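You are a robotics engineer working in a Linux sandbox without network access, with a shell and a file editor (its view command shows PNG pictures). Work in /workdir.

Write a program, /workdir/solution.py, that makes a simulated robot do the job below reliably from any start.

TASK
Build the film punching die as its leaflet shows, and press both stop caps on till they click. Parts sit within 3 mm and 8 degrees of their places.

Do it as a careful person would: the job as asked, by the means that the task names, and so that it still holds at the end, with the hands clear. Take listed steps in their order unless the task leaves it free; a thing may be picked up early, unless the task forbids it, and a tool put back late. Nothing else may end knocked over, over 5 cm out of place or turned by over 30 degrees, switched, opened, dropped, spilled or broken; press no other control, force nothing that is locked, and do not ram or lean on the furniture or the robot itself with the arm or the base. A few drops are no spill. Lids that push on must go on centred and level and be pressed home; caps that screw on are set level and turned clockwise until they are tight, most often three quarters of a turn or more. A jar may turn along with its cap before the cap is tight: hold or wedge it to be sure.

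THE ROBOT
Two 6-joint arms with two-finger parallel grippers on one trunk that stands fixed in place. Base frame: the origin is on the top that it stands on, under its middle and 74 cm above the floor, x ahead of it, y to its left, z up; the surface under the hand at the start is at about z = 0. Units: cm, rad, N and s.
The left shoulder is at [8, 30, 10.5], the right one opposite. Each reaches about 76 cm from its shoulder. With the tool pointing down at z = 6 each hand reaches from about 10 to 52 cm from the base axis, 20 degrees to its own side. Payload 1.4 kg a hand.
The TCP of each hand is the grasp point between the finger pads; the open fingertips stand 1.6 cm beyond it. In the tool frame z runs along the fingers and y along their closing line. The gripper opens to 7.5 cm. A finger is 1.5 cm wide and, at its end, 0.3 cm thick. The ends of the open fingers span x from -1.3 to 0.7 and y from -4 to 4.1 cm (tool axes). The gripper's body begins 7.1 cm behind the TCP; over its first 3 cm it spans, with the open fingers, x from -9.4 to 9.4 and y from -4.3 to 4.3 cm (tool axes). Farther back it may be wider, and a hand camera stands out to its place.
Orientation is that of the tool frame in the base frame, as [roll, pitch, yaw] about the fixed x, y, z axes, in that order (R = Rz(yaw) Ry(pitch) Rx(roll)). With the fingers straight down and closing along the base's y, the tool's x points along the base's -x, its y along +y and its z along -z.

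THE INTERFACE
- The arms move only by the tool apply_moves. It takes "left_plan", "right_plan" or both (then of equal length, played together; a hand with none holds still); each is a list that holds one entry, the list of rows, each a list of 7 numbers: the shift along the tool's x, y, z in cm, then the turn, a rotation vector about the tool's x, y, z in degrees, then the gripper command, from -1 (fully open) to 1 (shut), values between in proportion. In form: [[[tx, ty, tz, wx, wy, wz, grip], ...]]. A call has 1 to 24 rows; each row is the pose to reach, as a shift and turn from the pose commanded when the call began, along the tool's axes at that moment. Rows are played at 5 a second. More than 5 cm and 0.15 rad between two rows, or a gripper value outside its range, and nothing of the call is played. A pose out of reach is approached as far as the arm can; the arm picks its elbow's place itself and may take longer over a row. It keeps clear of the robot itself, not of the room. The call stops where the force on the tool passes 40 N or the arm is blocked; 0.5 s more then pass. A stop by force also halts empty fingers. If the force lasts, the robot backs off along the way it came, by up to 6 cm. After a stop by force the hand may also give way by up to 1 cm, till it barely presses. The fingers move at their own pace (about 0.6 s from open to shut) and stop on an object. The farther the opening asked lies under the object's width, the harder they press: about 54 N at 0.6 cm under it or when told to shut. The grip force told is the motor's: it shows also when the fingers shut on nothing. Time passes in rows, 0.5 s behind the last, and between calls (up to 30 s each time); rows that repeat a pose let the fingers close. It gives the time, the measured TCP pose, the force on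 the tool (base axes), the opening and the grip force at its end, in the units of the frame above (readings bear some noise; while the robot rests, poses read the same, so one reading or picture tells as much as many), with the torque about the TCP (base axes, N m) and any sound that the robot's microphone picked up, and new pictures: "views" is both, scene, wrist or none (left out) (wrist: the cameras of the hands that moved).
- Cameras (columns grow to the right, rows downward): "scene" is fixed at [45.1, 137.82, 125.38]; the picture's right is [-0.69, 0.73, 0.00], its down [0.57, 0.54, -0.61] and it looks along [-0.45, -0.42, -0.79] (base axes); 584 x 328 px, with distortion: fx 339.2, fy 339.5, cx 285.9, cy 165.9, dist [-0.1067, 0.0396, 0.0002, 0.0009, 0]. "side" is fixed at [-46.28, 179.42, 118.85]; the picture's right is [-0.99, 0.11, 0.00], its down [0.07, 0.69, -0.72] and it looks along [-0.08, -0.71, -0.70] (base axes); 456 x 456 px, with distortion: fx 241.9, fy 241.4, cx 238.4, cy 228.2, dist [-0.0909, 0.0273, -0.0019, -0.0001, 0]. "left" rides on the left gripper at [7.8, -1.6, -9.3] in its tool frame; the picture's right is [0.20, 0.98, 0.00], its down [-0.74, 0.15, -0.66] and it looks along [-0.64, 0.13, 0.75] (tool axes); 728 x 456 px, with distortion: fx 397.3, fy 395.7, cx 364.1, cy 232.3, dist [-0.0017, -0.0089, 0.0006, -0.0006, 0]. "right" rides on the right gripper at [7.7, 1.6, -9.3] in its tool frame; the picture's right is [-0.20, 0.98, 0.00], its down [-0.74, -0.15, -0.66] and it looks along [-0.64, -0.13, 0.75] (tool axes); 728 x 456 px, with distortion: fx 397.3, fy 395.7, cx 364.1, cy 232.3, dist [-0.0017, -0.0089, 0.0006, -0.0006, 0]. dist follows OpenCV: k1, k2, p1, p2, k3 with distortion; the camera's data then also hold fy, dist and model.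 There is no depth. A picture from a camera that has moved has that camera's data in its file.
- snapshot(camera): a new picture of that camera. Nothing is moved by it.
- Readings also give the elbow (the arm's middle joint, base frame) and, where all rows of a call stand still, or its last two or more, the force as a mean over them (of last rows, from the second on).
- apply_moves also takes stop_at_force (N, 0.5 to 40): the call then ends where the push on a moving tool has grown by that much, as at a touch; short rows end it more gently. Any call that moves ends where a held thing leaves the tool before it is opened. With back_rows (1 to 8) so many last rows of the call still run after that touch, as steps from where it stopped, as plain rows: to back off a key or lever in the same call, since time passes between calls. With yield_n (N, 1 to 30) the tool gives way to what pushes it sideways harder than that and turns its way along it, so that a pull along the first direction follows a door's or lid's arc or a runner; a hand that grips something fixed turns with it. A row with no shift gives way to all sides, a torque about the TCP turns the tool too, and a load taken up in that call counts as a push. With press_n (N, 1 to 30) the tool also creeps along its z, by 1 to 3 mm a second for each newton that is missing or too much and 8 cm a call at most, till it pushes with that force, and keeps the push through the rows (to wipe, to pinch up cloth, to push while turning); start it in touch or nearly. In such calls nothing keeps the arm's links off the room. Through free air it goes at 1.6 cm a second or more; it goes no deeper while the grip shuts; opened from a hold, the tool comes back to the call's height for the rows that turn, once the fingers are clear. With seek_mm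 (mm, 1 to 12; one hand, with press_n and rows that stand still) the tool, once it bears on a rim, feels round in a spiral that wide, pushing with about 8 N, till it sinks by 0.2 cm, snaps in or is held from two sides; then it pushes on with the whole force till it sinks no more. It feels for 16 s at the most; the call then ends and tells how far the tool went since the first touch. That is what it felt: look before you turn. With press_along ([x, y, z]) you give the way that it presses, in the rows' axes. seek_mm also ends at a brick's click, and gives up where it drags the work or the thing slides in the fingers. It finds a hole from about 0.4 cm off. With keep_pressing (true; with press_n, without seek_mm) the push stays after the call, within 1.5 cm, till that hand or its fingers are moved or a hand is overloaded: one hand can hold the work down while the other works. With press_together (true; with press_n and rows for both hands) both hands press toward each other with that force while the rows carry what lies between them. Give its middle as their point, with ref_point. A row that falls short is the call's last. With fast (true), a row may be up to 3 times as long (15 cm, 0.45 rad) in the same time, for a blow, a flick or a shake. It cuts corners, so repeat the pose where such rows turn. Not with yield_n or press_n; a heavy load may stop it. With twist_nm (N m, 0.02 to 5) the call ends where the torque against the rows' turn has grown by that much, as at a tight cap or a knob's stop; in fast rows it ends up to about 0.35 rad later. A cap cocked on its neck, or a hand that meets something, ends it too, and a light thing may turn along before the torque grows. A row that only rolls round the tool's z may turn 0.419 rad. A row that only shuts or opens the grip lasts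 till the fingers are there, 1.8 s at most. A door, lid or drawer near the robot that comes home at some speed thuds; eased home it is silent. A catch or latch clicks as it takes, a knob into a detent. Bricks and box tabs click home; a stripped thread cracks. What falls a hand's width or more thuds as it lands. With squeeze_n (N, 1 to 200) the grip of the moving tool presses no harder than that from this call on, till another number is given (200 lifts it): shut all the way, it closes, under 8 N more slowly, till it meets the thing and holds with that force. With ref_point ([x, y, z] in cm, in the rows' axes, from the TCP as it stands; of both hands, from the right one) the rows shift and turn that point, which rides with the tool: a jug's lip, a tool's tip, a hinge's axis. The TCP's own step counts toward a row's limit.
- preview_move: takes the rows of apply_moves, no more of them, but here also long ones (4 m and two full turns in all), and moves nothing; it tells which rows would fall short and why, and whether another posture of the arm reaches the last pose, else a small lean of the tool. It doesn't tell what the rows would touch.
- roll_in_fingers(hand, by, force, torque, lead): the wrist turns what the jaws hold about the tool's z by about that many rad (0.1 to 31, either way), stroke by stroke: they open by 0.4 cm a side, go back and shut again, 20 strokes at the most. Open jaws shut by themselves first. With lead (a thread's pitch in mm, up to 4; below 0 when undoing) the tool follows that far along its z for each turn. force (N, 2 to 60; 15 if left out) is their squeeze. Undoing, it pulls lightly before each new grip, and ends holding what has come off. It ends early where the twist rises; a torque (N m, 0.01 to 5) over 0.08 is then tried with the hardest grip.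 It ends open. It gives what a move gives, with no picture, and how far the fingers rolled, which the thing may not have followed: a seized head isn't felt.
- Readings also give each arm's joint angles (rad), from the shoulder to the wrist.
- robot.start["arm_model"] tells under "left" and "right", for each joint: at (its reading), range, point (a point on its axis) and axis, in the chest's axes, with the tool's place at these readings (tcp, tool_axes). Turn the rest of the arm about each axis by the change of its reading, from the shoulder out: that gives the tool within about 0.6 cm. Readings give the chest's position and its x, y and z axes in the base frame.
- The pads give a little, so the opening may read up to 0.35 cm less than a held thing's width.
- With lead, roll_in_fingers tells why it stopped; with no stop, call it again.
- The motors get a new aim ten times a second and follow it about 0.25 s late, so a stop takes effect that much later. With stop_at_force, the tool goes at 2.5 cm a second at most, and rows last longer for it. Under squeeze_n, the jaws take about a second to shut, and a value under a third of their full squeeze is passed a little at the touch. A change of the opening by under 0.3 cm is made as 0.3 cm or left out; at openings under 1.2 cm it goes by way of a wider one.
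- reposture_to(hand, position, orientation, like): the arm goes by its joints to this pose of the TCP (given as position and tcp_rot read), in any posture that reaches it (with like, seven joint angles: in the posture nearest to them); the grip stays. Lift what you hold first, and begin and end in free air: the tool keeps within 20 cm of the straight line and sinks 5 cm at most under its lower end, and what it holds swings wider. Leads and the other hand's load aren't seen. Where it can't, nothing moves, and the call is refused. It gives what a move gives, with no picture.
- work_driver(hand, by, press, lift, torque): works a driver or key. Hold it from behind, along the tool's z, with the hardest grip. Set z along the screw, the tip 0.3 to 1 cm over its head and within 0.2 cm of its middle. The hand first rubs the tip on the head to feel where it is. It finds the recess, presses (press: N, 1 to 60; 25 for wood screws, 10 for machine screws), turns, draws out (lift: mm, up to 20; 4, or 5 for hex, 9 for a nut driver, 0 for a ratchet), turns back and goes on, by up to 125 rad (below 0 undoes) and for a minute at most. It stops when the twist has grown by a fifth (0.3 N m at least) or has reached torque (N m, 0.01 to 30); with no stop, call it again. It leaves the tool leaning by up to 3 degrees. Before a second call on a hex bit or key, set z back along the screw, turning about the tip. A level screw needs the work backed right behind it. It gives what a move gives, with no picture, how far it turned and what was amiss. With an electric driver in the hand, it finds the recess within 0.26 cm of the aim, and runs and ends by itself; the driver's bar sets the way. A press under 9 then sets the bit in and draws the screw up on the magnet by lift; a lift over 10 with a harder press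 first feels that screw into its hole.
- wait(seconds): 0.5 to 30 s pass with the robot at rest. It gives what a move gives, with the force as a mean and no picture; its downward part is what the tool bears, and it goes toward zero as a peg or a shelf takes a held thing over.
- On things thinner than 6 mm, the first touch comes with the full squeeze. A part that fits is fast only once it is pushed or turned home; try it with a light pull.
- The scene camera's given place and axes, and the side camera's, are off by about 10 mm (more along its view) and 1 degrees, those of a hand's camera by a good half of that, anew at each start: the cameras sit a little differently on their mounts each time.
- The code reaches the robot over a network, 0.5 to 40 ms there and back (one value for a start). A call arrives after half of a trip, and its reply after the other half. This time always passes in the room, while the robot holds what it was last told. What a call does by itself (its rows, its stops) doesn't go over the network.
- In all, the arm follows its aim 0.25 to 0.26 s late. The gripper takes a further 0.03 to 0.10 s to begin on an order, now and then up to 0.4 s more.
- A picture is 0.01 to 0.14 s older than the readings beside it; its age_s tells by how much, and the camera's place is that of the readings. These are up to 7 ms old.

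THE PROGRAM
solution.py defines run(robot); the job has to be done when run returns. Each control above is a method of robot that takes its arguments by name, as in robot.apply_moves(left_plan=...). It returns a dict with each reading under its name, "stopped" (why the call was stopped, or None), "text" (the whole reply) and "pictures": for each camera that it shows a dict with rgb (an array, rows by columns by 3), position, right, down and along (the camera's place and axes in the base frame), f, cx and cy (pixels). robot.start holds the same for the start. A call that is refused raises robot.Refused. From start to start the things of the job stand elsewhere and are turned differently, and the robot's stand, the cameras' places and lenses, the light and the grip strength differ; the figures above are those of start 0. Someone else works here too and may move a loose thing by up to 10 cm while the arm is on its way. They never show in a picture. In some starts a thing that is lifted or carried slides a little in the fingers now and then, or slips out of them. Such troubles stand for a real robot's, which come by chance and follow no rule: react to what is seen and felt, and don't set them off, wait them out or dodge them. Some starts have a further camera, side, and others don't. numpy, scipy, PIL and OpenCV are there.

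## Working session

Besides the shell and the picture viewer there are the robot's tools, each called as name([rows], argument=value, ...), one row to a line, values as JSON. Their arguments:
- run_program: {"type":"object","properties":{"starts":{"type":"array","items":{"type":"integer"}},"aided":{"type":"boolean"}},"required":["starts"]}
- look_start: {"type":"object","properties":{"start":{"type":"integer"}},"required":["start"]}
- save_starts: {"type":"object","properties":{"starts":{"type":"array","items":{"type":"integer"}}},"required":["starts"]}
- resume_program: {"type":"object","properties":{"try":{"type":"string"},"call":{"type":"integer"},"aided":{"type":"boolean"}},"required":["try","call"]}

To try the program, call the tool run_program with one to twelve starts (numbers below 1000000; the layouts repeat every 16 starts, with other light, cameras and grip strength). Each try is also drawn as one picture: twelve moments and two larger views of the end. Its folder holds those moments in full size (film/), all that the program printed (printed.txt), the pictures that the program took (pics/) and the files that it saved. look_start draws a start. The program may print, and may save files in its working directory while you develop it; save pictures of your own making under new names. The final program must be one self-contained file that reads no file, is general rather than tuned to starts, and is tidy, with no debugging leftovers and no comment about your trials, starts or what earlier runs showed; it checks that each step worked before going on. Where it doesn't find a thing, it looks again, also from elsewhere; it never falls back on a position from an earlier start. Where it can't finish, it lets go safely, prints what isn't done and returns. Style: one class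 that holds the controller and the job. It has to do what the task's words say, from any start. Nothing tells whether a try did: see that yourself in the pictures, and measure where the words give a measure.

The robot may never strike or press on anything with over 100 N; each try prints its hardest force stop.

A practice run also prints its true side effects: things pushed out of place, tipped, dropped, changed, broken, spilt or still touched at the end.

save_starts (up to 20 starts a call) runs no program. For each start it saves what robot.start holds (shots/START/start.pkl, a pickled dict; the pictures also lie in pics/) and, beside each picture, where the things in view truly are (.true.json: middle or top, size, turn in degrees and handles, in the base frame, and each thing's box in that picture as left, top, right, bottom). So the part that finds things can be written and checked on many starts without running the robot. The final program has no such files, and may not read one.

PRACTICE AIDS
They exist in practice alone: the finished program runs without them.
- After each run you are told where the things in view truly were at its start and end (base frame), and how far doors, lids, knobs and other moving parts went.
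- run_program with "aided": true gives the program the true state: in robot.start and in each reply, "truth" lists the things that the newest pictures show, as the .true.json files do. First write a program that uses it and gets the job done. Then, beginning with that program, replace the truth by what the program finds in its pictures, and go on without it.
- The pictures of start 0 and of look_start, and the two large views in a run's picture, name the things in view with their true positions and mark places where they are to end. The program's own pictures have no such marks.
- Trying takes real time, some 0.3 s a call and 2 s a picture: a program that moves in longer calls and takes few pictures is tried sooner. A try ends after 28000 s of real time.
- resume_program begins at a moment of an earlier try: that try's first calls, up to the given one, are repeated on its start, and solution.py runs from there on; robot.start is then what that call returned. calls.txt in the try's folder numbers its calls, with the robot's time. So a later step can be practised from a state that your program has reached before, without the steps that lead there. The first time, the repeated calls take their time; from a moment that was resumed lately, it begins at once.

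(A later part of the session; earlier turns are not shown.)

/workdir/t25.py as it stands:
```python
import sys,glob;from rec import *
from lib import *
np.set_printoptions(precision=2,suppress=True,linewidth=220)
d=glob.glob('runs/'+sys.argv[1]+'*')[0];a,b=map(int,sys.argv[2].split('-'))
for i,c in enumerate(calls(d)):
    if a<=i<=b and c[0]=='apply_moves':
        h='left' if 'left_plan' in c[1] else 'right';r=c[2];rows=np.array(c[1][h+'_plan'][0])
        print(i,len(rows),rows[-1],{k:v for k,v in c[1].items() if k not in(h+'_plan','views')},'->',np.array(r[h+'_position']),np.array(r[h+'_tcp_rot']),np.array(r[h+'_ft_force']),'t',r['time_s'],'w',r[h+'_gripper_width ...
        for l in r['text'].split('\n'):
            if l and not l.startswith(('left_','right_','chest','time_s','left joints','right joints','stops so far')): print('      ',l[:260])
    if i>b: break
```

```bash
cd /workdir && ls && cat solution.py && wc -l src/*.py && W=200 ./lg 048_start278 | head -120
```

```text
__pycache__
ba.py
ba2.py
ba3.py
build.py
cal.py
crop.py
dbg.py
dd.py
dev.py
dv.py
e1.py
e2.py
e3.py
e4.py
e5.py
e6.py
e7.py
e8.py
ed.py
edge.py
edit1.py
edit2.py
edit3.py
edit4.py
fallback1.py
g1.pkl
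g2.pkl
geom.py
kfit.py
kin.py
lg
lib.py
mont.py
o0.txt
o1.txt
offers0.pkl
offers1.pkl
pics
poses9.pkl
raw.py
rec.py
replay.py
rp.py
runs
shots
show.py
slides.py
sm.py
solution.py
src
src_old1
src_old10
src_old2
src_old3
src_old4
src_old5
src_old6
src_old7
src_old8
src_old9
start0
stub.py
t.py
t10.py
t11.py
t12.py
t13.py
t14.py
t15.py
t16.py
t17.py
t18.py
t19.py
t2.py
t20.py
t21.py
t22.py
t23.py
t24.py
t25.py
t26.py
t27.py
t28.py
t29.py
t3.py
t30.py
t31.py
t32.py
t33.py
t34.py
t35.py
t36.py
t4.py
t40.py
t41.py
t42.py
t43.py
t44.py
t45.py
t5.py
t6.py
t7.py
t8.py
t9.py
tools_list.py
tplan.py
truth.pkl
v
vis.py
import sys; sys.path.insert(0,'/workdir')
from dbg import *
def run(robot):
    if '278' in os.getcwd(): go(robot,'/workdir/runs/047_start278/ck_3.pkl',3,most=8,last=5,lost=231)
    else: go(robot,'/workdir/runs/047_start277/ck_4.pkl',4,most=10,last=6,lost=347)
    67 src/a_head.py
   296 src/b_shapes.py
   208 src/c_vision.py
   133 src/d_arm.py
    70 src/d_grasps.py
   402 src/e_control.py
   288 src/f_plan.py
   466 src/g_job.py
  1930 total
[231] STEP 3 guide plate t=0 real 315
[231] SEARCH guide plate 0
[240] THINGS [('upturned guide plate', 'loose', [18.7, 20.3])]
[242] PLAN upturned guide plate [18.66 20.26] left cost 5.6 pitch 0.00 grasp 16 17 
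[253] PICKED width 5.60 hold (0.01 0.00 0.03|0.0 0.4 0.0)
[253] TURN OVER
[254]    >> stopped in row 7 (left hand): the held thing left the tool
[254] SETBACK the guide plate slipped out of the fingers
[256] SEARCH guide plate 0
[266] THINGS [('upturned guide plate', 'loose', [18.7, 26.7])]
[271] PLAN upturned guide plate [18.66 26.65] left cost 6.3 pitch 0.00 grasp 16 17 
[272]    >> stopped in row 23 (left hand): the arm was blocked (arm near the robot's body)
[272] SETBACK the arm was stopped on its way
[292] PLAN none
[292] DRAG TRUE [17.6, 26.7, 0.4] yaw -89.0 tilt 180
[292] WAYS upturned guide plate [18.66 26.65  0.  ] [0. 0. 1.] [array([-3.,  0.,  0.]), array([-2.6, -1.5,  0. ]), array([-1.5,  2.6,  0. ]), array([ 0., -3.,  0.]), array([ 0. , -4.5,  0. ]), array([
[302]   press 8 dz -0.22 F [-0.2 -0.7  0.5]
[303]    >> left hand out of reach, approached as far as the arm can: row 7 (row 7: the arm would meet the robot's body; short by 0.6 cm and 0.0 rad)
[305] DRAGGED True
[305] SEARCH guide plate 0
[315] THINGS [('upturned guide plate', 'loose', [18.2, 26.7])]
[324] PLAN upturned guide plate [18.23 26.66] left cost 8.5 pitch 0.00 grasp 16 17 
[325]    >> stopped in row 22 (left hand): the arm was blocked (arm near the robot's body)
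[325] SETBACK the arm was stopped on its way
[347] PLAN none
[347] DRAG 
[347] WAYS upturned guide plate [18.23 26.66  0.  ] [0. 0. 1.] [array([ 0. , -4.5,  0. ]), array([0., 3., 0.]), array([0. , 4.5, 0. ]), array([ 0., -3.,  0.]), array([-3.,  0.,  0.]), array([-1.5,  2.
[377]   press 8 dz -0.06 F [0.  0.7 1. ]
[385]    >> stopped in row 5 (left hand): the arm was blocked (hand on something outside)
[388] DRAGGED True
[388] SEARCH guide plate 0
[398] THINGS [('upturned guide plate', 'loose', [17.8, 23.5])]
[400] PLAN upturned guide plate [17.81 23.5 ] left cost 6.9 pitch 0.00 grasp 16 17 
[401]    >> stopped in row 22 (left hand): the arm was blocked (arm near the robot's body)
[401] SETBACK the arm was stopped on its way
[428] PLAN upturned guide plate [17.81 23.5 ] left cost 20.2 pitch -0.55 grasp 28 29 
[439] PICKED width 5.62 hold (-0.02 0.00 -0.06|-0.0 -0.1 0.0)
[439] TURN OVER
[440]    >> stopped in row 6 (left hand): the held thing left the tool
[440] SETBACK the guide plate slipped out of the fingers
[443] SEARCH guide plate 0
[453] THINGS [('upturned guide plate', 'loose', [18.2, 28.0])]
[460] PLAN upturned guide plate [18.21 27.99] left cost 9.3 pitch 0.17 grasp 18 19 
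[461]    >> stopped in row 19 (left hand): the arm was blocked (arm near the robot's body)
[461] SETBACK the arm was stopped on its way
[483] PLAN none
[483] DRAG TRUE [17.2, 28.0, 0.4] yaw -95.0 tilt 180
[483] WAYS upturned guide plate [18.21 27.99  0.  ] [0. 0. 1.] [array([-3.,  0.,  0.]), array([ 0. , -4.5,  0. ]), array([-2.6, -1.5,  0. ]), array([-2.25, -3.9 ,  0.  ]), array([-3. , -5.2,  0. ]), a
[502]   press 8 dz -0.20 F [-0.7 -0.3 -0.4]
[503]    >> left hand out of reach, approached as far as the arm can: row 6 (row 6: the arm would meet the robot's body; short by 0.5 cm and 0.0 rad)
[505] DRAGGED True
[505] SEARCH guide plate 0
[516] THINGS [('upturned guide plate', 'loose', [17.8, 28.0])]
[537] PLAN upturned guide plate [17.79 28.02] left cost 12.4 pitch -0.35 grasp 24 25 
[539]    >> left hand out of reach, approached as far as the arm can: row 5 (row 5: the arm would meet the robot's body; short by 1.1 cm and 0.052 rad)
[539] SETBACK the arm was stopped on its way
[562] PLAN none
[562] DRAG TRUE [16.9, 28.0, 0.4] yaw -97.0 tilt 180
[562] WAYS upturned guide plate [17.79 28.02  0.  ] [0. 0. 1.] [array([ 0. , -4.5,  0. ]), array([-2.25, -3.9 ,  0.  ]), array([-3.,  0.,  0.]), array([ 0., -6.,  0.]), array([-2.6, -1.5,  0. ]), arra
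[604]   press 8 dz -0.11 F [0.2 0.1 0.2]
[609] DRAGGED True
[609] SEARCH guide plate 0
[618] THINGS [('upturned guide plate', 'loose', [17.5, 23.3])]
[620] PLAN upturned guide plate [17.52 23.31] left cost 7.7 pitch -0.17 grasp 20 21 
[621]    >> stopped in row 20 (left hand): the arm was blocked (arm near the robot's body)
[621] SETBACK the arm was stopped on its way
[621] END t=810 real 750
```

```bash
cd /workdir && cat src/a_head.py src/d_grasps.py src/g_job.py
```

```text
"""Builds the film punching die: dowels, die plate, guide plate, punches, springs, top plate, caps.

All measuring is done with the hand cameras, by fitting the edges of part models to the pictures.
The same fits calibrate the arms, whose readings are some degrees off. Units: cm, rad, N.
"""
import re
from itertools import product
from types import SimpleNamespace as Bag

import cv2
import numpy as np
from numpy.linalg import inv
from scipy.optimize import least_squares
from scipy.spatial import ConvexHull
from scipy.spatial.transform import Rotation

HANDS = ("left", "right")
UP = np.array([0.0, 0.0, 1.0])
DEG = np.pi / 180


# ---------------------------------------------------------------- frames

def frame(turn=(0, 0, 0), place=(0, 0, 0)):
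    """A 4 x 4 pose from a rotation vector or matrix and a position."""
    pose = np.eye(4)
    turn = np.asarray(turn, float)
    pose[:3, :3] = turn if turn.ndim == 2 else cv2.Rodrigues(turn)[0]
    pose[:3, 3] = place
    return pose


def flat(x, y, yaw=0.0, z=0.0):
    return frame((0, 0, yaw), (x, y, z))


def shift(x=0.0, y=0.0, z=0.0):
    return frame(place=(x, y, z))


def carry(pose, points):
    return np.asarray(points) @ pose[:3, :3].T + pose[:3, 3]


def turn_of(matrix):
    return Rotation.from_matrix(matrix.reshape(-1, 3, 3)).as_rotvec().reshape(matrix.shape[:-1])


def twist(pose):
    """Position and rotation vector of one pose or of many."""
    return np.concatenate([pose[..., :3, 3], turn_of(pose[..., :3, :3])], -1)


def untwist(x):
    return frame(x[3:], x[:3])


def yaw_of(pose):
    return np.arctan2(pose[1, 0], pose[0, 0])


def norm(v):
    return np.linalg.norm(v, axis=-1)


def unit(v):
    return v / (norm(v)[..., None] + 1e-12)


# ---------------------------------------------------------------- grasps and seats

DOWN = frame((0, np.pi, 0))
OVER_PARTS = 4.7
# How far the hand leans about its closing line, the camera's side down. A fallen part is taken with the
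# other side as far down as it goes, and set down a quarter turn further.
PITCHES = (0.0, 0.17, -0.17, 0.35, -0.35, 0.55, -0.55, -0.7)
RIGHTING_PITCH = -0.62
# How far from its middle a plate is taken to be turned over.
PLATE_END = 4.8


def grasps_of(name, height, squeeze=200, push=0, middle=0.0):
    """All ways to take a part from above, with the fingertips at a height over its foot. A lying one is
    taken by its ends only where it has come to rest against something. An upturned plate is laid down by the other end."""
    kind = KINDS[name]
    size = np.ptp(kind.outline, axis=0)
    long, lying = size[0] > 7, kind.then == kind.part
    yaws = np.arange(0, 360, 180 if long or lying else 90 if kind.turns else 15) * DEG
    pitches, ahead = (PITCHES[:5] + (RIGHTING_PITCH,), -0.45) if kind.then else (PITCHES, 0.6)
    slides, mirror = ((-PLATE_END, PLATE_END), -1) if name in UPTURNED else ((0, -2.5, 2.5) if long else (0,), 1)
    ways = list(product(yaws, pitches, slides))
    yaw, pitch, slide = np.array(ways + list(product((np.pi / 2, -np.pi / 2), PITCHES[:3], (0, 0.45))) * lying).T
    endwise = np.abs(np.sin(yaw)) > 0.9
    poses = np.array([flat(x, 0, y, height + 0.75 * abs(np.sin(p))) @ shift(s + ahead * np.tan(p)) @ frame((0, -p, 0)) @ DOWN @ shift(z=-TOUCH)
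                      for x, y, p, s in zip(middle * ~endwise, yaw, pitch, slide)])
    apart = (yaw[:, None] - yaw) * kind.turns / (2 * np.pi)
    alike = (pitch[:, None] == pitch) & (slide[:, None] == mirror * slide) & (np.abs(apart - np.rint(apart)) < 1e-6)
    costs = np.abs(pitch) * (3 + 3 * (pitch > 0) * (not long)) + 2.5 * (pitch < RIGHTING_PITCH) + 0.4 * np.abs(slide) + 4 * lying * endwise
    return Bag(poses=poses, widths=np.where(endwise, *size), costs=costs, alike=alike, pitches=pitch, leans=np.abs(pitch),
               righting=(yaw == 0) & (pitch == RIGHTING_PITCH), height=height, squeeze=squeeze, push=push)


def righted(kind):
    """The pose of a fallen part that has been turned a quarter back. A low one is left leaning, to keep the camera off the bench."""
    lean = 10 * DEG if KINDS[kind.then].tall < 3.1 else 0
    pose = KINDS[kind.then].own @ inv(kind.own) @ frame((0, lean, 0))
    return shift(z=-carry(pose, kind.shape.corners)[:, 2].min()) @ pose


# For each part: the height of the fingertips over its foot, the squeeze, the push that takes it home, and where along x it is taken.
GRASPS = {name: grasps_of(name, *how) for name, *how in (
    ("dowel", RACK_TOP + 0.25, 200, 20), ("die plate", 0.15, 200, 12), ("guide plate", 0.15, 200, 12),
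    ("pilot punch", SHANK + 0.35, 200, 12), ("square punch", SHANK + 0.35, 200, 12), ("window punch", SHANK + 0.35, 200, 12),
    ("spring", 1.8, 20, 10), ("top plate", 0.15, 200, 10), ("cap", 0.3, 40, 20),
    ("lying dowel", 0.1), ("lying spring", 0.4, 20), ("lying cap", 0.35, 40, 0, -0.5),
    ("lying pilot punch", 0.15, 200, 0, 0.45), ("lying square punch", 0.15, 200, 0, 0.45),
    ("lying window punch", 0.6, 200, 0, 0.45), ("edgewise window punch", 0.6, 200, 0, 0.45),
    ("upturned cap", 0.3, 40), ("upturned pilot punch", 0.3), ("upturned square punch", 0.3), ("upturned window punch", 0.3),
    ("upturned die plate", 0.15, 10), ("upturned guide plate", 0.15, 10))}
HOVERS = grasps_of("spring", 0)
PLATE_SEAT = flat(0, 0, -np.pi / 2)
# The leaflet's steps: the part, its seat in the base's frame, and how far over the seat it meets its guide.
STEPS = (
    ("dowel", flat(0, DOWEL_Y, 0, 0.8), 1.4),
    ("dowel", flat(0, -DOWEL_Y, 0, 0.8), 1.4),
    ("die plate", PLATE_SEAT @ shift(z=BASE_TOP), 2.6),
    ("guide plate", PLATE_SEAT @ shift(z=BASE_TOP + 1.0), 1.6),
    ("pilot punch", PLATE_SEAT @ shift(*PILOT_AT, 4.0 - SHANK), SHANK),
    ("square punch", PLATE_SEAT @ shift(*SQUARE_AT, 4.0 - SHANK), SHANK),
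    ("window punch", PLATE_SEAT @ shift(*WINDOW_AT, 4.0 - SHANK), SHANK),
    ("spring", flat(0, PILLAR_Y, 0, BASE_TOP), PILLAR_TOP - BASE_TOP),
    ("spring", flat(0, -PILLAR_Y, 0, BASE_TOP), PILLAR_TOP - BASE_TOP),
    ("top plate", PLATE_SEAT @ shift(z=6.0), PILLAR_TOP - 6.0),
    ("cap", flat(0, PILLAR_Y, 0, 7.3), PILLAR_TOP - 7.3),
    ("cap", flat(0, -PILLAR_Y, 0, 7.3), PILLAR_TOP - 7.3),
)
PARTS = [name for name, _, _ in STEPS]

    # ------------------------------------------------------------ following the parts by sight

    def learn(self, arm):
        """A picture that also improves the calibration."""
        view = self.look(arm)
        self.measure_marks(view, 1.7)
        self.recalibrate()
        self.settle_view(view)
        return view

    def sharpen(self, view, thing, spread):
        """Fits a standing thing, or what it stands on, anew to a picture. False if it is not there.
        A small part does not show how far away it is, so it keeps its height; a hidden one keeps its place."""
        seen = thing.on or thing
        group = [t for t in self.things if t is seen or t.on is seen]
        movers = [t for t in group if t is seen or t.name in MARKS]
        large = seen.name in MARKS
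        tilt = 0.04 * spread if large else 0.002
        turn = spread / (2 + norm(seen.kind.outline).max()) if seen.kind.turns else 1e-4
        spreads = np.array([spread, spread, spread if large or spread > 0.1 else 0.02, tilt, tilt, turn])
        best = None
        for x, y in spread * np.vstack([(0, 0), circle(0, 0, 1.2, 6), circle(0, 0, 2.4, 10)]):
            start = shift(x, y)
            found = fit([self.sight(view, [(t.kind.shape, start @ t.pose) for t in movers], movers)], start @ seen.pose, spreads)
            if best is None and not large and found.count < 22:
                return True
            found.share *= min(1, found.count / 50) if large and spread >= 0.3 else 1
            if best is None or found.share > best.share + 0.06:
                best, move = found, found.move @ start
            if best.share > max(GOOD_FIT, least_fit(seen) + 0.1) or spread < 0.3:
                break
        if best.share < least_fit(seen):
            return False
        height = seen.pose[2, 3]
        for member in group:
            member.pose = move @ member.pose
        if not large:
            self.slide_to(view, seen, height)
        return True

    @staticmethod
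    def slide_to(view, thing, height):
        """Shifts a thing along the line of sight to a height."""
        ray = carry(thing.pose, UP * thing.kind.top) - view.camera[:3, 3]
        thing.pose = shift(*ray * (height - thing.pose[2, 3]) / ray[2]) @ thing.pose

    def see_hold(self, view):
        """Fits the held part to a picture, also where it has slid in the fingers; False if it does not fit. A small part
        does not show how far away it is, so it is only shifted across the line of sight; nor does a block show its lean."""
        arm = self.arms[view.hand]
        shape, pads = arm.held.kind.shape, UP * (TOUCH - 0.8)
        ray = pads - arm.mount[:3, 3]
        along = view.tool @ frame((0, np.arctan2(ray[0], ray[2]), 0), pads)
        sights = [self.sight(view, [(shape, view.tool @ arm.taken)], [arm.held])]
        depth = 0.7 if arm.held.name in MARKS else 0.002
        best = near = fit(sights, along, np.array([0.06, 0.05, 0.06 * depth, 0.002, 0.002, 0.002]))
        for slide, swing in ((0.3, 0.03), (0.6, 0.08)):
            if best.share < 0.85:
                found = fit(sights, along, np.array([slide, 0.05, slide * depth, 0.002, 0.002 if arm.held.name in BLOCKS else swing, 0.002]))
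                best = found if found.share > best.share + 0.1 + abs(found.x[4]) else best
        if best.share < max(least_fit(arm.held), FAIR_FIT):
            return False
        arm.hold = inv(view.tool) @ best.move @ view.tool @ arm.taken
        arm.taken = arm.taken if best is near else arm.hold
        view.riders[1] = (shape, arm.hold)
        return True

    def offset(self, view, goal, spread=0.1):
        """How far a picture shows the held part from a goal on the base."""
        arm = self.arms[view.hand]
        if not self.see_hold(view) and arm.held.name in MARKS:
            raise Setback(f"the {arm.held.name} has shifted in the fingers")
        if not self.sharpen(view, self.base, spread):
            self.sharpen(view, self.base, 0.5)
        return twist(inv(self.base.pose @ goal) @ view.tool @ arm.hold)[:3]

    def hover(self, place, height, thing=None, allowed=True, step=None):
        """Brings a hand to a height over a place; over a thing, shut, with room to go on down to it and
        sideways by a step. Gives the plan, if an arm gets there."""
        rise, slack = (height - 0.2, -HOVERS.widths[0] / 2) if thing else (0.2, 0.7)
        looks = []
        for arm in self.arms.values():
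            looks.append(self.rate(arm, thing, HOVERS, shift(*place + (height - rise) * UP), rise, slack, place + 0.5 * UP, allowed, 5))
            if step is not None:
                looks[-1].costs += self.rate(arm, thing, HOVERS, shift(*place + step + 0.2 * UP), rise, slack, place, allowed, 0).costs
        plan = self.best_pair(list(zip(looks, looks)))
        if plan:
            plan.arm.grip = grip_for(plan.pick.openings[plan.grasp])
            self.come_down(plan.arm, plan.pick.tools[plan.grasp], rise)
        return plan

    def has_colour(self, view, kind, pose):
        """Whether a view shows a part's colour at a pose. Steel may mirror any."""
        inner = carry(pose, (kind.shape.corners + kind.shape.corners.mean(0)) / 2)
        labels = sample(self.labelled(view)[0].labels, project(view, view.camera, inner)[0][None], cv2.INTER_NEAREST)
        return kind.colour == "pale" or np.sum(labels == COLOURS.index(kind.colour) + 1) > 0.4 * np.sum(labels > 0)

    def identify(self, name, place):
        """Looks from close by whether a small part is at a place, and which way up. It might also be
        another part that somebody has stood there. True if it is the one sought."""
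        plan, offers = self.hover(place, OVER_PARTS), [(0.68, None, None)]
        if plan:
            view = self.learn(plan.arm)
            self.go_up(plan.arm)
            for rest, kind in KINDS.items():
                if kind.part == name or not kind.then and rest not in MARKS:
                    yaws = np.arange(0, 2 * np.pi / kind.turns, np.pi / 6) if kind.turns else [0]
                    spread, favour = (0.5, 0.5, 0.1, 0.003, 0.003, 0.25 if kind.turns else 1e-3), 0.1 * (kind.part == name) + 0.04 * (rest == name)
                    fits = [self.fit_thing(view, rest, shift(*place) @ flat(x, y, yaw), spread) for yaw in yaws for x, y in [(0, 0), *circle(0, 0, 0.9, 5)]]
                    offers += [(found.share * min(1, found.count / 50) + favour, rest, found.pose) for found in fits
                               if self.has_colour(view, kind, found.pose) and self.clearance(np.array([(*found.pose[:2, 3], place[2] + 0.5)]), None) > 0.2]
        _, rest, pose = max(offers, key=lambda offer: offer[0])
        if not rest or KINDS[rest].part != name:
            self.blanks.append(place[:2])
            return False
        self.add_thing(rest, flat(*pose[:2, 3], yaw_of(pose), place[2]))
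        return True

    def height_over_seat(self, view, thing):
        """How far over its seat a picture shows a part that has been let go; None if it is not in its guide."""
        thing.state, thing.on, thing.mark = "placed", None, None
        self.sharpen(view, self.base, 0.2)
        tilt = 0.02 if thing.name in MARKS else 0.003
        fits = {z: self.fit_thing(view, thing.name, self.base.pose @ thing.seat @ shift(z=z), (0.03, 0.03, 0.3, tilt, tilt, 0.01), [thing]) for z in (0, 0.7)}
        z = max(fits, key=lambda z: fits[z].share - z / 15)
        if fits[z].share < least_fit(thing) and not self.clicked:
            thing.state = "loose" if thing.name in MARKS and self.sharpen(view, thing, 0.6) else "lost"
            return None
        thing.state, thing.on, thing.pose = "seated", self.base, self.base.pose @ thing.seat
        return z + fits[z].x[2]

    # ------------------------------------------------------------ picking up and setting down

    def pick(self, thing, plan):
        arm, grasps = plan.arm, GRASPS[thing.name]
        grasp, width = grasps.poses[plan.grasp], grasps.widths[plan.grasp]

        def tips_at(height):
            return thing.pose @ shift(z=height - grasps.height) @ grasp

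        def follow(view, spread):
            if not any(self.sharpen(view, thing, wide) for wide in sorted({spread, 0.6})):
                thing.state = "lost"
                raise Setback(f"the {thing.name} is not where it was seen")
            return view

        arm.grip = grip_for(width + 1.6)
        self.come_down(arm, plan.pick.tools[plan.grasp], plan.pick.rises[plan.grasp])
        follow(self.learn(arm), 0.6)
        self.settle(arm, tips_at(thing.kind.tall + 0.5), 0.15, 2)
        view = follow(self.look(arm), 0.2)
        if plan.pick.feels[plan.grasp]:
            self.settle(arm, tips_at(1.0), 0.15, 2)
            touched = self.press(arm, tips_at(0), 9)
< truncated lines 293-325 >
...wn(self, plan):
        """Sets the held part on the bench, at the planned spot. A slim one would topple if it were let go under strain."""
        arm, goal, then = plan.arm, plan.place.spot, plan.place.then
        self.regard(plan)
        self.come_down(arm, goal @ inv(arm.hold), OVER_PARTS)
        self.see_hold(self.learn(arm))
        tool = goal @ inv(arm.hold)
        self.settle(arm, shift(z=2.0) @ tool, 0.15, 2)
        self.press(arm, tool, 8, 1.4)
        self.settle(arm, frame(tool[:3, :3], self.tool(arm)[:3, 3] + 0.1 * UP))
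        thing = self.let_go(arm, 0.7)
        pose = thing.pose @ thing.kind.own @ inv(KINDS[then].own)
        thing.pose = flat(*pose[:2, 3], yaw_of(pose))
        self.go_up(arm, OVER_PARTS - 0.15)
        if then == thing.name:
            thing.state, thing.mark, thing.set_down = "loose", Bag(pose=thing.pose), True
        else:
            self.identify(thing.kind.part, thing.pose[:3, 3])

    def turn_over(self, plan):
        """Turns a plate that hangs by one end from a light grip, in which it can swing: it is drawn up till it
        nearly stands on its other end, and laid down over that end in its old place."""
        arm, pose, half = plan.arm, plan.arm.held.pose, plan.arm.held.kind.outline[:, 0].max()
        start, end = pose @ GRASPS[arm.held.name].poses[[plan.grasp, plan.regrasp]]
        way, length = unit(end[:3, 3] - start[:3, 3]), half + PLATE_END
        for angle in np.linspace(70, 175, 8) * DEG:
            self.move(arm, shift(*way * (PLATE_END - half - length * np.cos(angle)) + UP * (length - 0.9) * np.sin(angle)) @ start, stop_at_force=22)
        self.let_go(arm, 0.7).pose = pose
        self.go_up(arm, OVER_PARTS)

    def drag(self, thing):
        """Shifts a part that no grasp reaches out into the open with the shut fingertips. A pillar's hole takes only their front
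        corner, which holds across the fingers; a small part is pushed by any side of them that is steep. True if it tried."""
        def tool():
            return shift(*carry(thing.pose, point)) @ HOVERS.poses[plan.grasp]

        for step in self.ways_out(thing):
            ahead, across, _ = (unit(step) @ HOVERS.poses[:, :3, :3]).T
            sideways, raised = np.abs(across) > 0.8, HOVERS.pitches > 0.5
            allowed = sideways & raised if thing.name == "top plate" else (HOVERS.leans < 0.6) & (sideways | raised | (ahead > 0.8) | (thing.name in MARKS))
            for point in sorted(self.drag_points(thing, step), key=lambda point: -self.clearance(carry(thing.pose, [point]), thing)):
                plan = self.hover(carry(thing.pose, point), OVER_PARTS, thing, allowed, step)
                if not plan:
                    continue
                if self.sharpen(self.learn(plan.arm), thing, 0.6):
                    self.settle(plan.arm, shift(z=0.8) @ tool(), 0.15, 2)
                    self.sharpen(self.look(plan.arm), thing, 0.2)
                    self.settle(plan.arm, shift(z=0.4) @ tool())
                    self.slide(plan.arm, step + unit(step))
                thing.state = "lost"
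                self.go_up(plan.arm, OVER_PARTS)
                return True
        return False

    # ------------------------------------------------------------ seating

    def enter(self, arm, goal, rise):
        """Brings the held part into its guide. Each time that it lands on the rim tells something about
        the error of the pictures, most of which lies along the line of sight; the next try allows for it."""
        def tool_at(error, height):
            return self.base.pose @ goal @ shift(*error + UP * height) @ inv(arm.hold)

        name, ray = arm.held.name, unit(carry(inv(arm.hold), arm.mount[:3, 3]))
        causes = np.vstack([0.04 * np.eye(3), 0.09 * ray, 0.05 * unit(ray * (1, 1, 0))])
        errors = (self.random.standard_normal((900, 5)) * self.random.choice((1, 1, 3), (900, 5))) @ causes
        errors = np.vstack([errors, -errors]) * {"die plate": 0.5, "guide plate": 0.5, "top plate": 1.5}.get(name, 1)
        weights, alike, slips = np.ones(len(errors)), caught(errors[:, None] - errors), 0
        for tap in range(TAPS):
            error = np.average(errors, 0, weights * alike[(alike @ weights).argmax()])
            for height in (0.6, 0.3, 0.3):
                self.settle(arm, tool_at(error, rise + height), 0.05)
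                off = self.offset(self.look(arm), goal) - error
                if norm(off[:2]) < 0.08 and off[2] < rise + 0.45:
                    break
            self.press(arm, tool_at(error, rise - 0.1), 10)
            off = self.offset(self.look(arm), goal)
            if 0.1 < rise - (off - error)[2] < 0.6:
                self.press(arm, shift(z=-0.6) @ self.tool(arm), GRASPS[name].push + min(3 * tap, 12) * (name in TIGHT))
                off = self.offset(self.look(arm), goal)
            sunk = rise - (off - error)[2] > 0.6
            if self.clicked or sunk and norm((off - error)[:2]) < 0.6:
                return off[2]
            if sunk:
                self.lift(arm, rise - off[2])
                slips += 1
            if slips > 2:
                break
            below = rise - (off - errors)[:, 2]
            weights *= (1 - 0.8 * caught(off - errors)) * (0.03 + np.exp(-0.5 * np.square((below - 0.04) / 0.09)))
            self.lift(arm, 0.4)
        raise Setback(f"the {name} does not go in")

    def tamp(self, thing, rise):
        """Has a second look at a part that may not be home, and presses it down with the shut fingertips.
        Gives the heights over its seat that the pictures show."""
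        def top():
            return carry(self.base.pose @ thing.seat, UP * thing.kind.tall)

        forces = (25, MOST_FORCE, MOST_FORCE) if thing.name in TIGHT else () if thing.name == "spring" else (12, 20)
        clear = np.clip(rise + 0.8, 2.5, 4)
        plan = self.hover(top(), clear, thing, HOVERS.leans == 0) if forces else self.hover(top(), clear)
        if not plan:
            return []
        arm = plan.arm
        heights = [self.height_over_seat(self.learn(arm), thing)]
        for force in forces:
            if thing.state != "seated" or len(heights) > 1 and self.is_home(thing, heights[-1]):
                break
            tool = shift(*top()) @ HOVERS.poses[plan.grasp]
            self.settle(arm, shift(z=max(heights[-1], 0) + 0.7) @ tool)
            self.press(arm, tool, force)
            self.lift(arm, clear)
            heights.append(self.height_over_seat(self.learn(arm), thing))
        self.go_up(arm, 1.0)
        return heights

    def push_home(self, arm, goal, rise):
        """Takes the held part into its guide and down it, harder each time while a tight one is not home. True once it is."""
        thing, push = arm.held, GRASPS[arm.held.name].push
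        if self.enter(arm, goal, rise) > 1.5 and not self.clicked:
            self.move(arm, self.base.pose @ goal @ shift(z=0.7) @ inv(arm.hold), 0.4, stop_at_force=15)
        for force in (push, 30, MOST_FORCE) if thing.name in TIGHT else (push,):
            self.press(arm, self.base.pose @ goal @ inv(arm.hold), force)
            off = self.offset(self.look(arm), goal)
            if self.is_home(thing, off[2]):
                break
        if not self.clicked and (norm(off[:2]) > 0.7 or off[2] > min(rise - 0.4, 1.0)):
            self.lift(arm, max(rise - off[2], 0) + 0.5)
            raise Setback(f"the {thing.name} is not in its guide")
        return self.is_home(thing, off[2])

    def is_home(self, thing, height):
        """The springs and the top plate settle by their weight, and the caps only click once they have."""
        return self.clicked if thing.name == "cap" else height < (0.7 if thing.name in ("spring", "top plate") else 0.25)

    def seat(self, plan, seat, rise):
        """Puts the held part on its seat, and sees (for a cap: hears) that it is home."""
        arm, thing = plan.arm, plan.arm.held
        self.regard(plan)
        thing.seat, self.clicked, pushed = seat, False, False
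        try:
            self.come_down(arm, self.base.pose @ seat @ inv(arm.hold), rise + 1.2)
            # The top plate hides so much of the base that the calibration is the better guide.
            self.offset(self.learn(arm), seat, 0.15 if thing.name == "top plate" else 0.3)
            pushed = self.push_home(arm, seat, rise)
            self.let_go(arm, 0.35)
        except Setback as setback:
            # A part that slips out over its seat may well have fallen into its guide.
            if arm.held or norm(thing.pose[:2, 3] - (self.base.pose @ seat)[:2, 3]) > 2:
                raise
            print(f"Checking the seat: {setback}.")
            self.open_to(arm, GRASPS[thing.name].widths[arm.grasp] + 0.7)
        self.lift(arm, max(thing.kind.top + 0.6 - GRASPS[thing.name].height, 1.5))
        heights = [self.height_over_seat(self.look(arm), thing)]
        self.go_up(arm, rise)
        if thing.state == "lost" or thing.state == "seated" and not (pushed and self.is_home(thing, heights[0])):
            heights += self.tamp(thing, rise)
        if thing.state != "seated":
            raise Setback(f"the {thing.name} is not on its seat")
        height = min(height for height in heights if height is not None)
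        if not self.is_home(thing, height - 0.2):
            thing.state, thing.pose = "loose", shift(z=height) @ thing.pose
            raise Setback(f"the {thing.name} is not home")

    # ------------------------------------------------------------ the job

    def take_stock(self):
        for veer in (0, 0.25, 0.12):
            views = self.survey(veer)
            if self.named("base") and self.named("rack"):
                break
        else:
            raise Setback("the die's base or the dowel rack is nowhere to be seen")
        self.base, self.rack = self.named("base")[0], self.named("rack")[0]
        for x, y in RACK_DOWELS:
            self.add_thing("dowel", self.rack.pose @ shift(x, y)).on = self.rack
        self.find_parts(views)
        self.map_clutter(views)

    def search(self, name, effort):
        """Looks for a part: first from the stations that best see where it last was, then from all, at times shifted."""
        stations = [(arm, station) for arm in self.arms.values() for station in arm.stations]
        lost = self.named(name, "lost")
        if lost and not effort:
            points = np.c_[np.vstack([circle(*lost[-1].pose[:2, 3], radius) for radius in (3, 8)]), np.ones(32)]

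            def worth(pair):
                arm, station = pair
                tool = true_tool(arm, overhead(*station))
                seen = in_sight(arm.view, tool @ arm.mount, points, [(hand_shape(7.5), tool)])
                return (seen / norm(points - (tool @ arm.mount)[:3, 3]) ** 2).sum()

            best = sorted(map(worth, stations))[-4]
            stations = [pair for pair in stations if worth(pair) >= best]
        views = []
        for arm in self.arms.values():
            headings = [heading for _, heading in arm.stations]
            views += self.sweep(arm, [(side, min(max(heading + VEERS[effort], min(headings)), max(headings)))
                                      for owner, (side, heading) in stations if owner is arm], False)
        if name not in MARKS and any(self.identify(name, place) for place in self.find_changes(views)[:3]):
            return
        self.find_parts(views, 0.04 * effort)
        # A dowel that was lost at its hole in the rack, and shows nowhere else, is still in there.
        for thing, (x, y) in product(lost if name == "dowel" and effort else (), RACK_DOWELS):
            hole = self.rack.pose @ shift(x, y)
            if self.missing(name) and norm(hole[:2, 3] - thing.pose[:2, 3]) < 0.8:
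                self.add_thing(name, hole).on = self.rack

    def put_aside(self, arm):
        """Stands the held part on a free spot, to be taken anew."""
        thing = arm.held
        pick = Bag(arm=arm, costs=np.where(np.arange(len(GRASPS[thing.name].poses)) == arm.grasp, 0, np.inf), tried={arm.grasp})
        plan = self.best_pair([(pick, self.rate_spot(arm, thing, spot)) for spot in self.free_spots(thing)])
        if not plan:
            raise Setback(f"there is no room to set the {thing.name} down")
        self.set_down(plan)

    def free_hand(self, arm):
        self.go_up(arm, 3.0)
        if arm.held:
            self.put_aside(arm)

    def install(self, name, seat, rise):
        """Does one step of the leaflet. True once the part is seen on its seat."""
        searches, self.whim, self.blanks, self.clicked = 0, 0.0, [], False
        for _ in range(ROUNDS):
            thing = None
            try:
                for arm in self.arms.values():
                    self.free_hand(arm)
                while not self.named(name, "loose") and searches < len(VEERS):
                    searches += 1
                    self.search(name, searches - 1)
                if not self.named(name, "loose"):
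                    print(f"The {name} is nowhere to be seen.")
                    break
                place = self.base.pose @ seat
                thing = min(self.named(name, "loose"), key=lambda t: norm(t.pose[:2, 3] - place[:2, 3]))
                plan = self.plan(thing, place, rise)
                if not plan:
                    searches = 0 if self.drag(thing) else searches
                    raise Setback(f"no grasp reaches the {thing.name}")
                self.pick(thing, plan)
                searches, thing = 0, None
                if plan.arm.held.name in UPTURNED:
                    self.turn_over(plan)
                elif plan.place.spot is not None:
                    self.set_down(plan)
                else:
                    self.seat(plan, seat, rise)
                    return True
            except Setback as setback:
                print(f"Trying again: {setback}.")
                self.whim = min(self.whim + 0.5, 3)
                if thing:
                    thing.troubles += 1
                    thing.state = "lost" if thing.state == "loose" and thing.troubles > 1 else thing.state
                    self.blanks += [thing.pose[:2, 3]] * (thing.state == "lost")
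        return False

    def build(self):
        todo = list(STEPS)
        try:
            self.take_stock()
            while todo and self.install(*todo[0]):
                todo.pop(0)
        except (Setback, self.robot.Refused) as trouble:
            print(f"Giving up: {trouble}.")
        for arm in self.arms.values():
            try:
                self.free_hand(arm)
                self.play(arm, self.swing(arm, arm.aim, HOME))
            except (Setback, self.robot.Refused) as trouble:
                print(f"The {arm.hand} arm stays where it is: {trouble}.")
        print("Not done: " + ", ".join(name for name, _, _ in todo) if todo else "The die is built and both caps have clicked.")


def run(robot):
    DieBuilder(robot).build()
```

```bash
cd /workdir && python3 t25.py 048_start278 250-256; python3 t25.py 048_start278 271-273; python3 t25.py 048_start278 437-441; ls runs/048_start278 runs/048_start278/pics | head -60
```

```text
271 16 [-0.1   0.21  2.82 -0.12 -0.35  0.01  1.  ] {'stop_at_force': 8} -> [17.68 26.43  1.64] [-3.1  -0.03  1.85] [-0.7 -0.3 -0.4] t 679.9 w 0.0
       stopped in row 4 (left hand): the force on the tool changed by as much as was asked; the commanded pose now lies on the row's line, as far along as the tool got
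272 10 [ 1.03 -3.29  0.12 -0.23  0.31 -0.01  1.  ] {'stop_at_force': 20} -> [16.83 26.26  1.86] [-3.14 -0.02  1.84] [3.8 0.9 2. ] t 681.7 w 0.0
       left hand out of reach, approached as far as the arm can: row 6 (row 6: the arm would meet the robot's body; short by 0.5 cm and 0.0 rad)
273 11 [ 0.12 -0.   -5.11  0.    0.    0.    1.  ] {} -> [16.05 26.46  6.69] [-3.1  -0.04  1.85] [-1.   0.1 -0.8] t 684.4 w 0.0
runs/048_start278:
calls.pkl
calls.txt
cases.pkl
ck_3.pkl
film
film.png
log.txt
ov
pics
printed.txt
solution.py

runs/048_start278/pics:
269_left.json
269_left.png
272_left.json
272_left.png
275_left.json
275_left.png
277_left.json
277_left.png
283_left.json
283_left.png
285_left.json
285_left.png
289_left.json
289_left.png
298_left.json
298_left.png
300_left.json
300_left.png
304_left.json
304_left.png
306_left.json
306_left.png
337_left.json
337_left.png
340_left.json
340_left.png
350_left.json
350_left.png
352_left.json
352_left.png
355_left.json
355_left.png
357_left.json
357_left.png
412_left.json
412_left.png
415_left.json
415_left.png
435_left.json
435_left.png
437_left.json
437_left.png
441_left.json
441_left.png
443_left.json
443_left.png
```

```bash
cd /workdir && cat t25.py; sed -n 222,262p src/g_job.py; python3 t25.py 048_start278 19-26;  python3 t25.py 048_start278 39-42
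```

```text
import sys,glob;from rec import *
from lib import *
np.set_printoptions(precision=2,suppress=True,linewidth=220)
d=glob.glob('runs/'+sys.argv[1]+'*')[0];a,b=map(int,sys.argv[2].split('-'))
for i,c in enumerate(calls(d)):
    if a<=i<=b and c[0]=='apply_moves':
        h='left' if 'left_plan' in c[1] else 'right';r=c[2];rows=np.array(c[1][h+'_plan'][0])
        print(i,len(rows),rows[-1],{k:v for k,v in c[1].items() if k not in(h+'_plan','views')},'->',np.array(r[h+'_position']),np.array(r[h+'_tcp_rot']),np.array(r[h+'_ft_force']),'t',r['time_s'],'w',r[h+'_gripper_width'])
        for l in r['text'].split('\n'):
            if l and not l.startswith(('left_','right_','chest','time_s','left joints','right joints','stops so far')): print('      ',l[:260])
    if i>b: break
            return shift(*carry(thing.pose, point)) @ HOVERS.poses[plan.grasp]

        for step in self.ways_out(thing):
            ahead, across, _ = (unit(step) @ HOVERS.poses[:, :3, :3]).T
            sideways, raised = np.abs(across) > 0.8, HOVERS.pitches > 0.5
            allowed = sideways & raised if thing.name == "top plate" else (HOVERS.leans < 0.6) & (sideways | raised | (ahead > 0.8) | (thing.name in MARKS))
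            for point in sorted(self.drag_points(thing, step), key=lambda point: -self.clearance(carry(thing.pose, [point]), thing)):
                plan = self.hover(carry(thing.pose, point), OVER_PARTS, thing, allowed, step)
                if not plan:
                    continue
                if self.sharpen(self.learn(plan.arm), thing, 0.6):
                    self.settle(plan.arm, shift(z=0.8) @ tool(), 0.15, 2)
                    self.sharpen(self.look(plan.arm), thing, 0.2)
                    self.settle(plan.arm, shift(z=0.4) @ tool())
                    self.slide(plan.arm, step + unit(step))
                thing.state = "lost"
                self.go_up(plan.arm, OVER_PARTS)
                return True
        return False

    # ------------------------------------------------------------ seating

    def enter(self, arm, goal, rise):
        """Brings the held part into its guide. Each time that it lands on the rim tells something about
        the error of the pictures, most of which lies along the line of sight; the next try allows for it."""
        def tool_at(error, height):
            return self.base.pose @ goal @ shift(*error + UP * height) @ inv(arm.hold)

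        name, ray = arm.held.name, unit(carry(inv(arm.hold), arm.mount[:3, 3]))
        causes = np.vstack([0.04 * np.eye(3), 0.09 * ray, 0.05 * unit(ray * (1, 1, 0))])
        errors = (self.random.standard_normal((900, 5)) * self.random.choice((1, 1, 3), (900, 5))) @ causes
        errors = np.vstack([errors, -errors]) * {"die plate": 0.5, "guide plate": 0.5, "top plate": 1.5}.get(name, 1)
        weights, alike, slips = np.ones(len(errors)), caught(errors[:, None] - errors), 0
        for tap in range(TAPS):
            error = np.average(errors, 0, weights * alike[(alike @ weights).argmax()])
            for height in (0.6, 0.3, 0.3):
                self.settle(arm, tool_at(error, rise + height), 0.05)
                off = self.offset(self.look(arm), goal) - error
                if norm(off[:2]) < 0.08 and off[2] < rise + 0.45:
                    break
            self.press(arm, tool_at(error, rise - 0.1), 10)
19 2 [ 0.02 -0.02 -0.08 -0.06  0.   -0.15 -0.92] {'stop_at_force': 15} -> [17.73 25.56  1.73] [-3.1  -0.01  1.59] [ 0.3 -1.3 -0.3] t 393.7 w 7.23
21 4 [ 0.  0.  0.  0.  0. -0.  1.] {'squeeze_n': 10} -> [17.69 25.56  1.71] [-3.1  -0.01  1.59] [0.4 0.1 0.2] t 396.3 w 5.6
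22 11 [ 0.1  -0.14 -5.03 -0.67  0.08  0.04  1.  ] {} -> [17.67 25.49  6.42] [-3.1  -0.01  1.6 ] [ 0.3  0.1 -3.5] t 399.1 w 5.6
23 8 [ 4.79 -0.27 -4.49  0.51 -0.31  0.25  1.  ] {'stop_at_force': 22} -> [17.45 30.09 11.13] [-3.1  -0.    1.59] [1.2 1.  0.6] t 403.4 w 3.04
       stopped in row 7 (left hand): the held thing left the tool; the commanded pose is now the measured one
24 8 [-0.42  1.   -3.35 -2.76 -1.04  0.04  1.  ] {} -> [18.61 29.73 14.29] [3.14 0.01 1.59] [-1.5 -0.7 -2.1] t 405.5 w 0.0
25 11 [-7.1  11.07 -3.36 -4.92 -1.79  0.76  1.  ] {} -> [29.72 22.93 17.95] [3.05 0.04 1.58] [-3.9  1.7 -5.4] t 408.3 w 0.0
26 24 [  -1.45    0.27   -6.62   15.71  -21.05 -148.17    1.  ] {} -> [29.49 21.92 24.47] [-2.73 -0.1  -2.13] [ 0.4 -1.2 -1.4] t 413.7 w 0.0
41 23 [-15.99 -20.04  12.24  28.42 -22.42 -48.28  -0.92] {} -> [17.91 31.62  7.76] [-3.13 -0.02  1.61] [-1.1  0.3 -1.1] t 442.1 w 7.18
       stopped in row 23 (left hand): the arm was blocked (arm near the robot's body); the commanded pose is now the measured one
42 8 [ 0.06 -0.05 -3.4   0.    0.    0.   -0.92] {} -> [17.83 31.63 11.19] [-3.13 -0.01  1.6 ] [-0.7  1.1 -1.4] t 444.3 w 7.18
```

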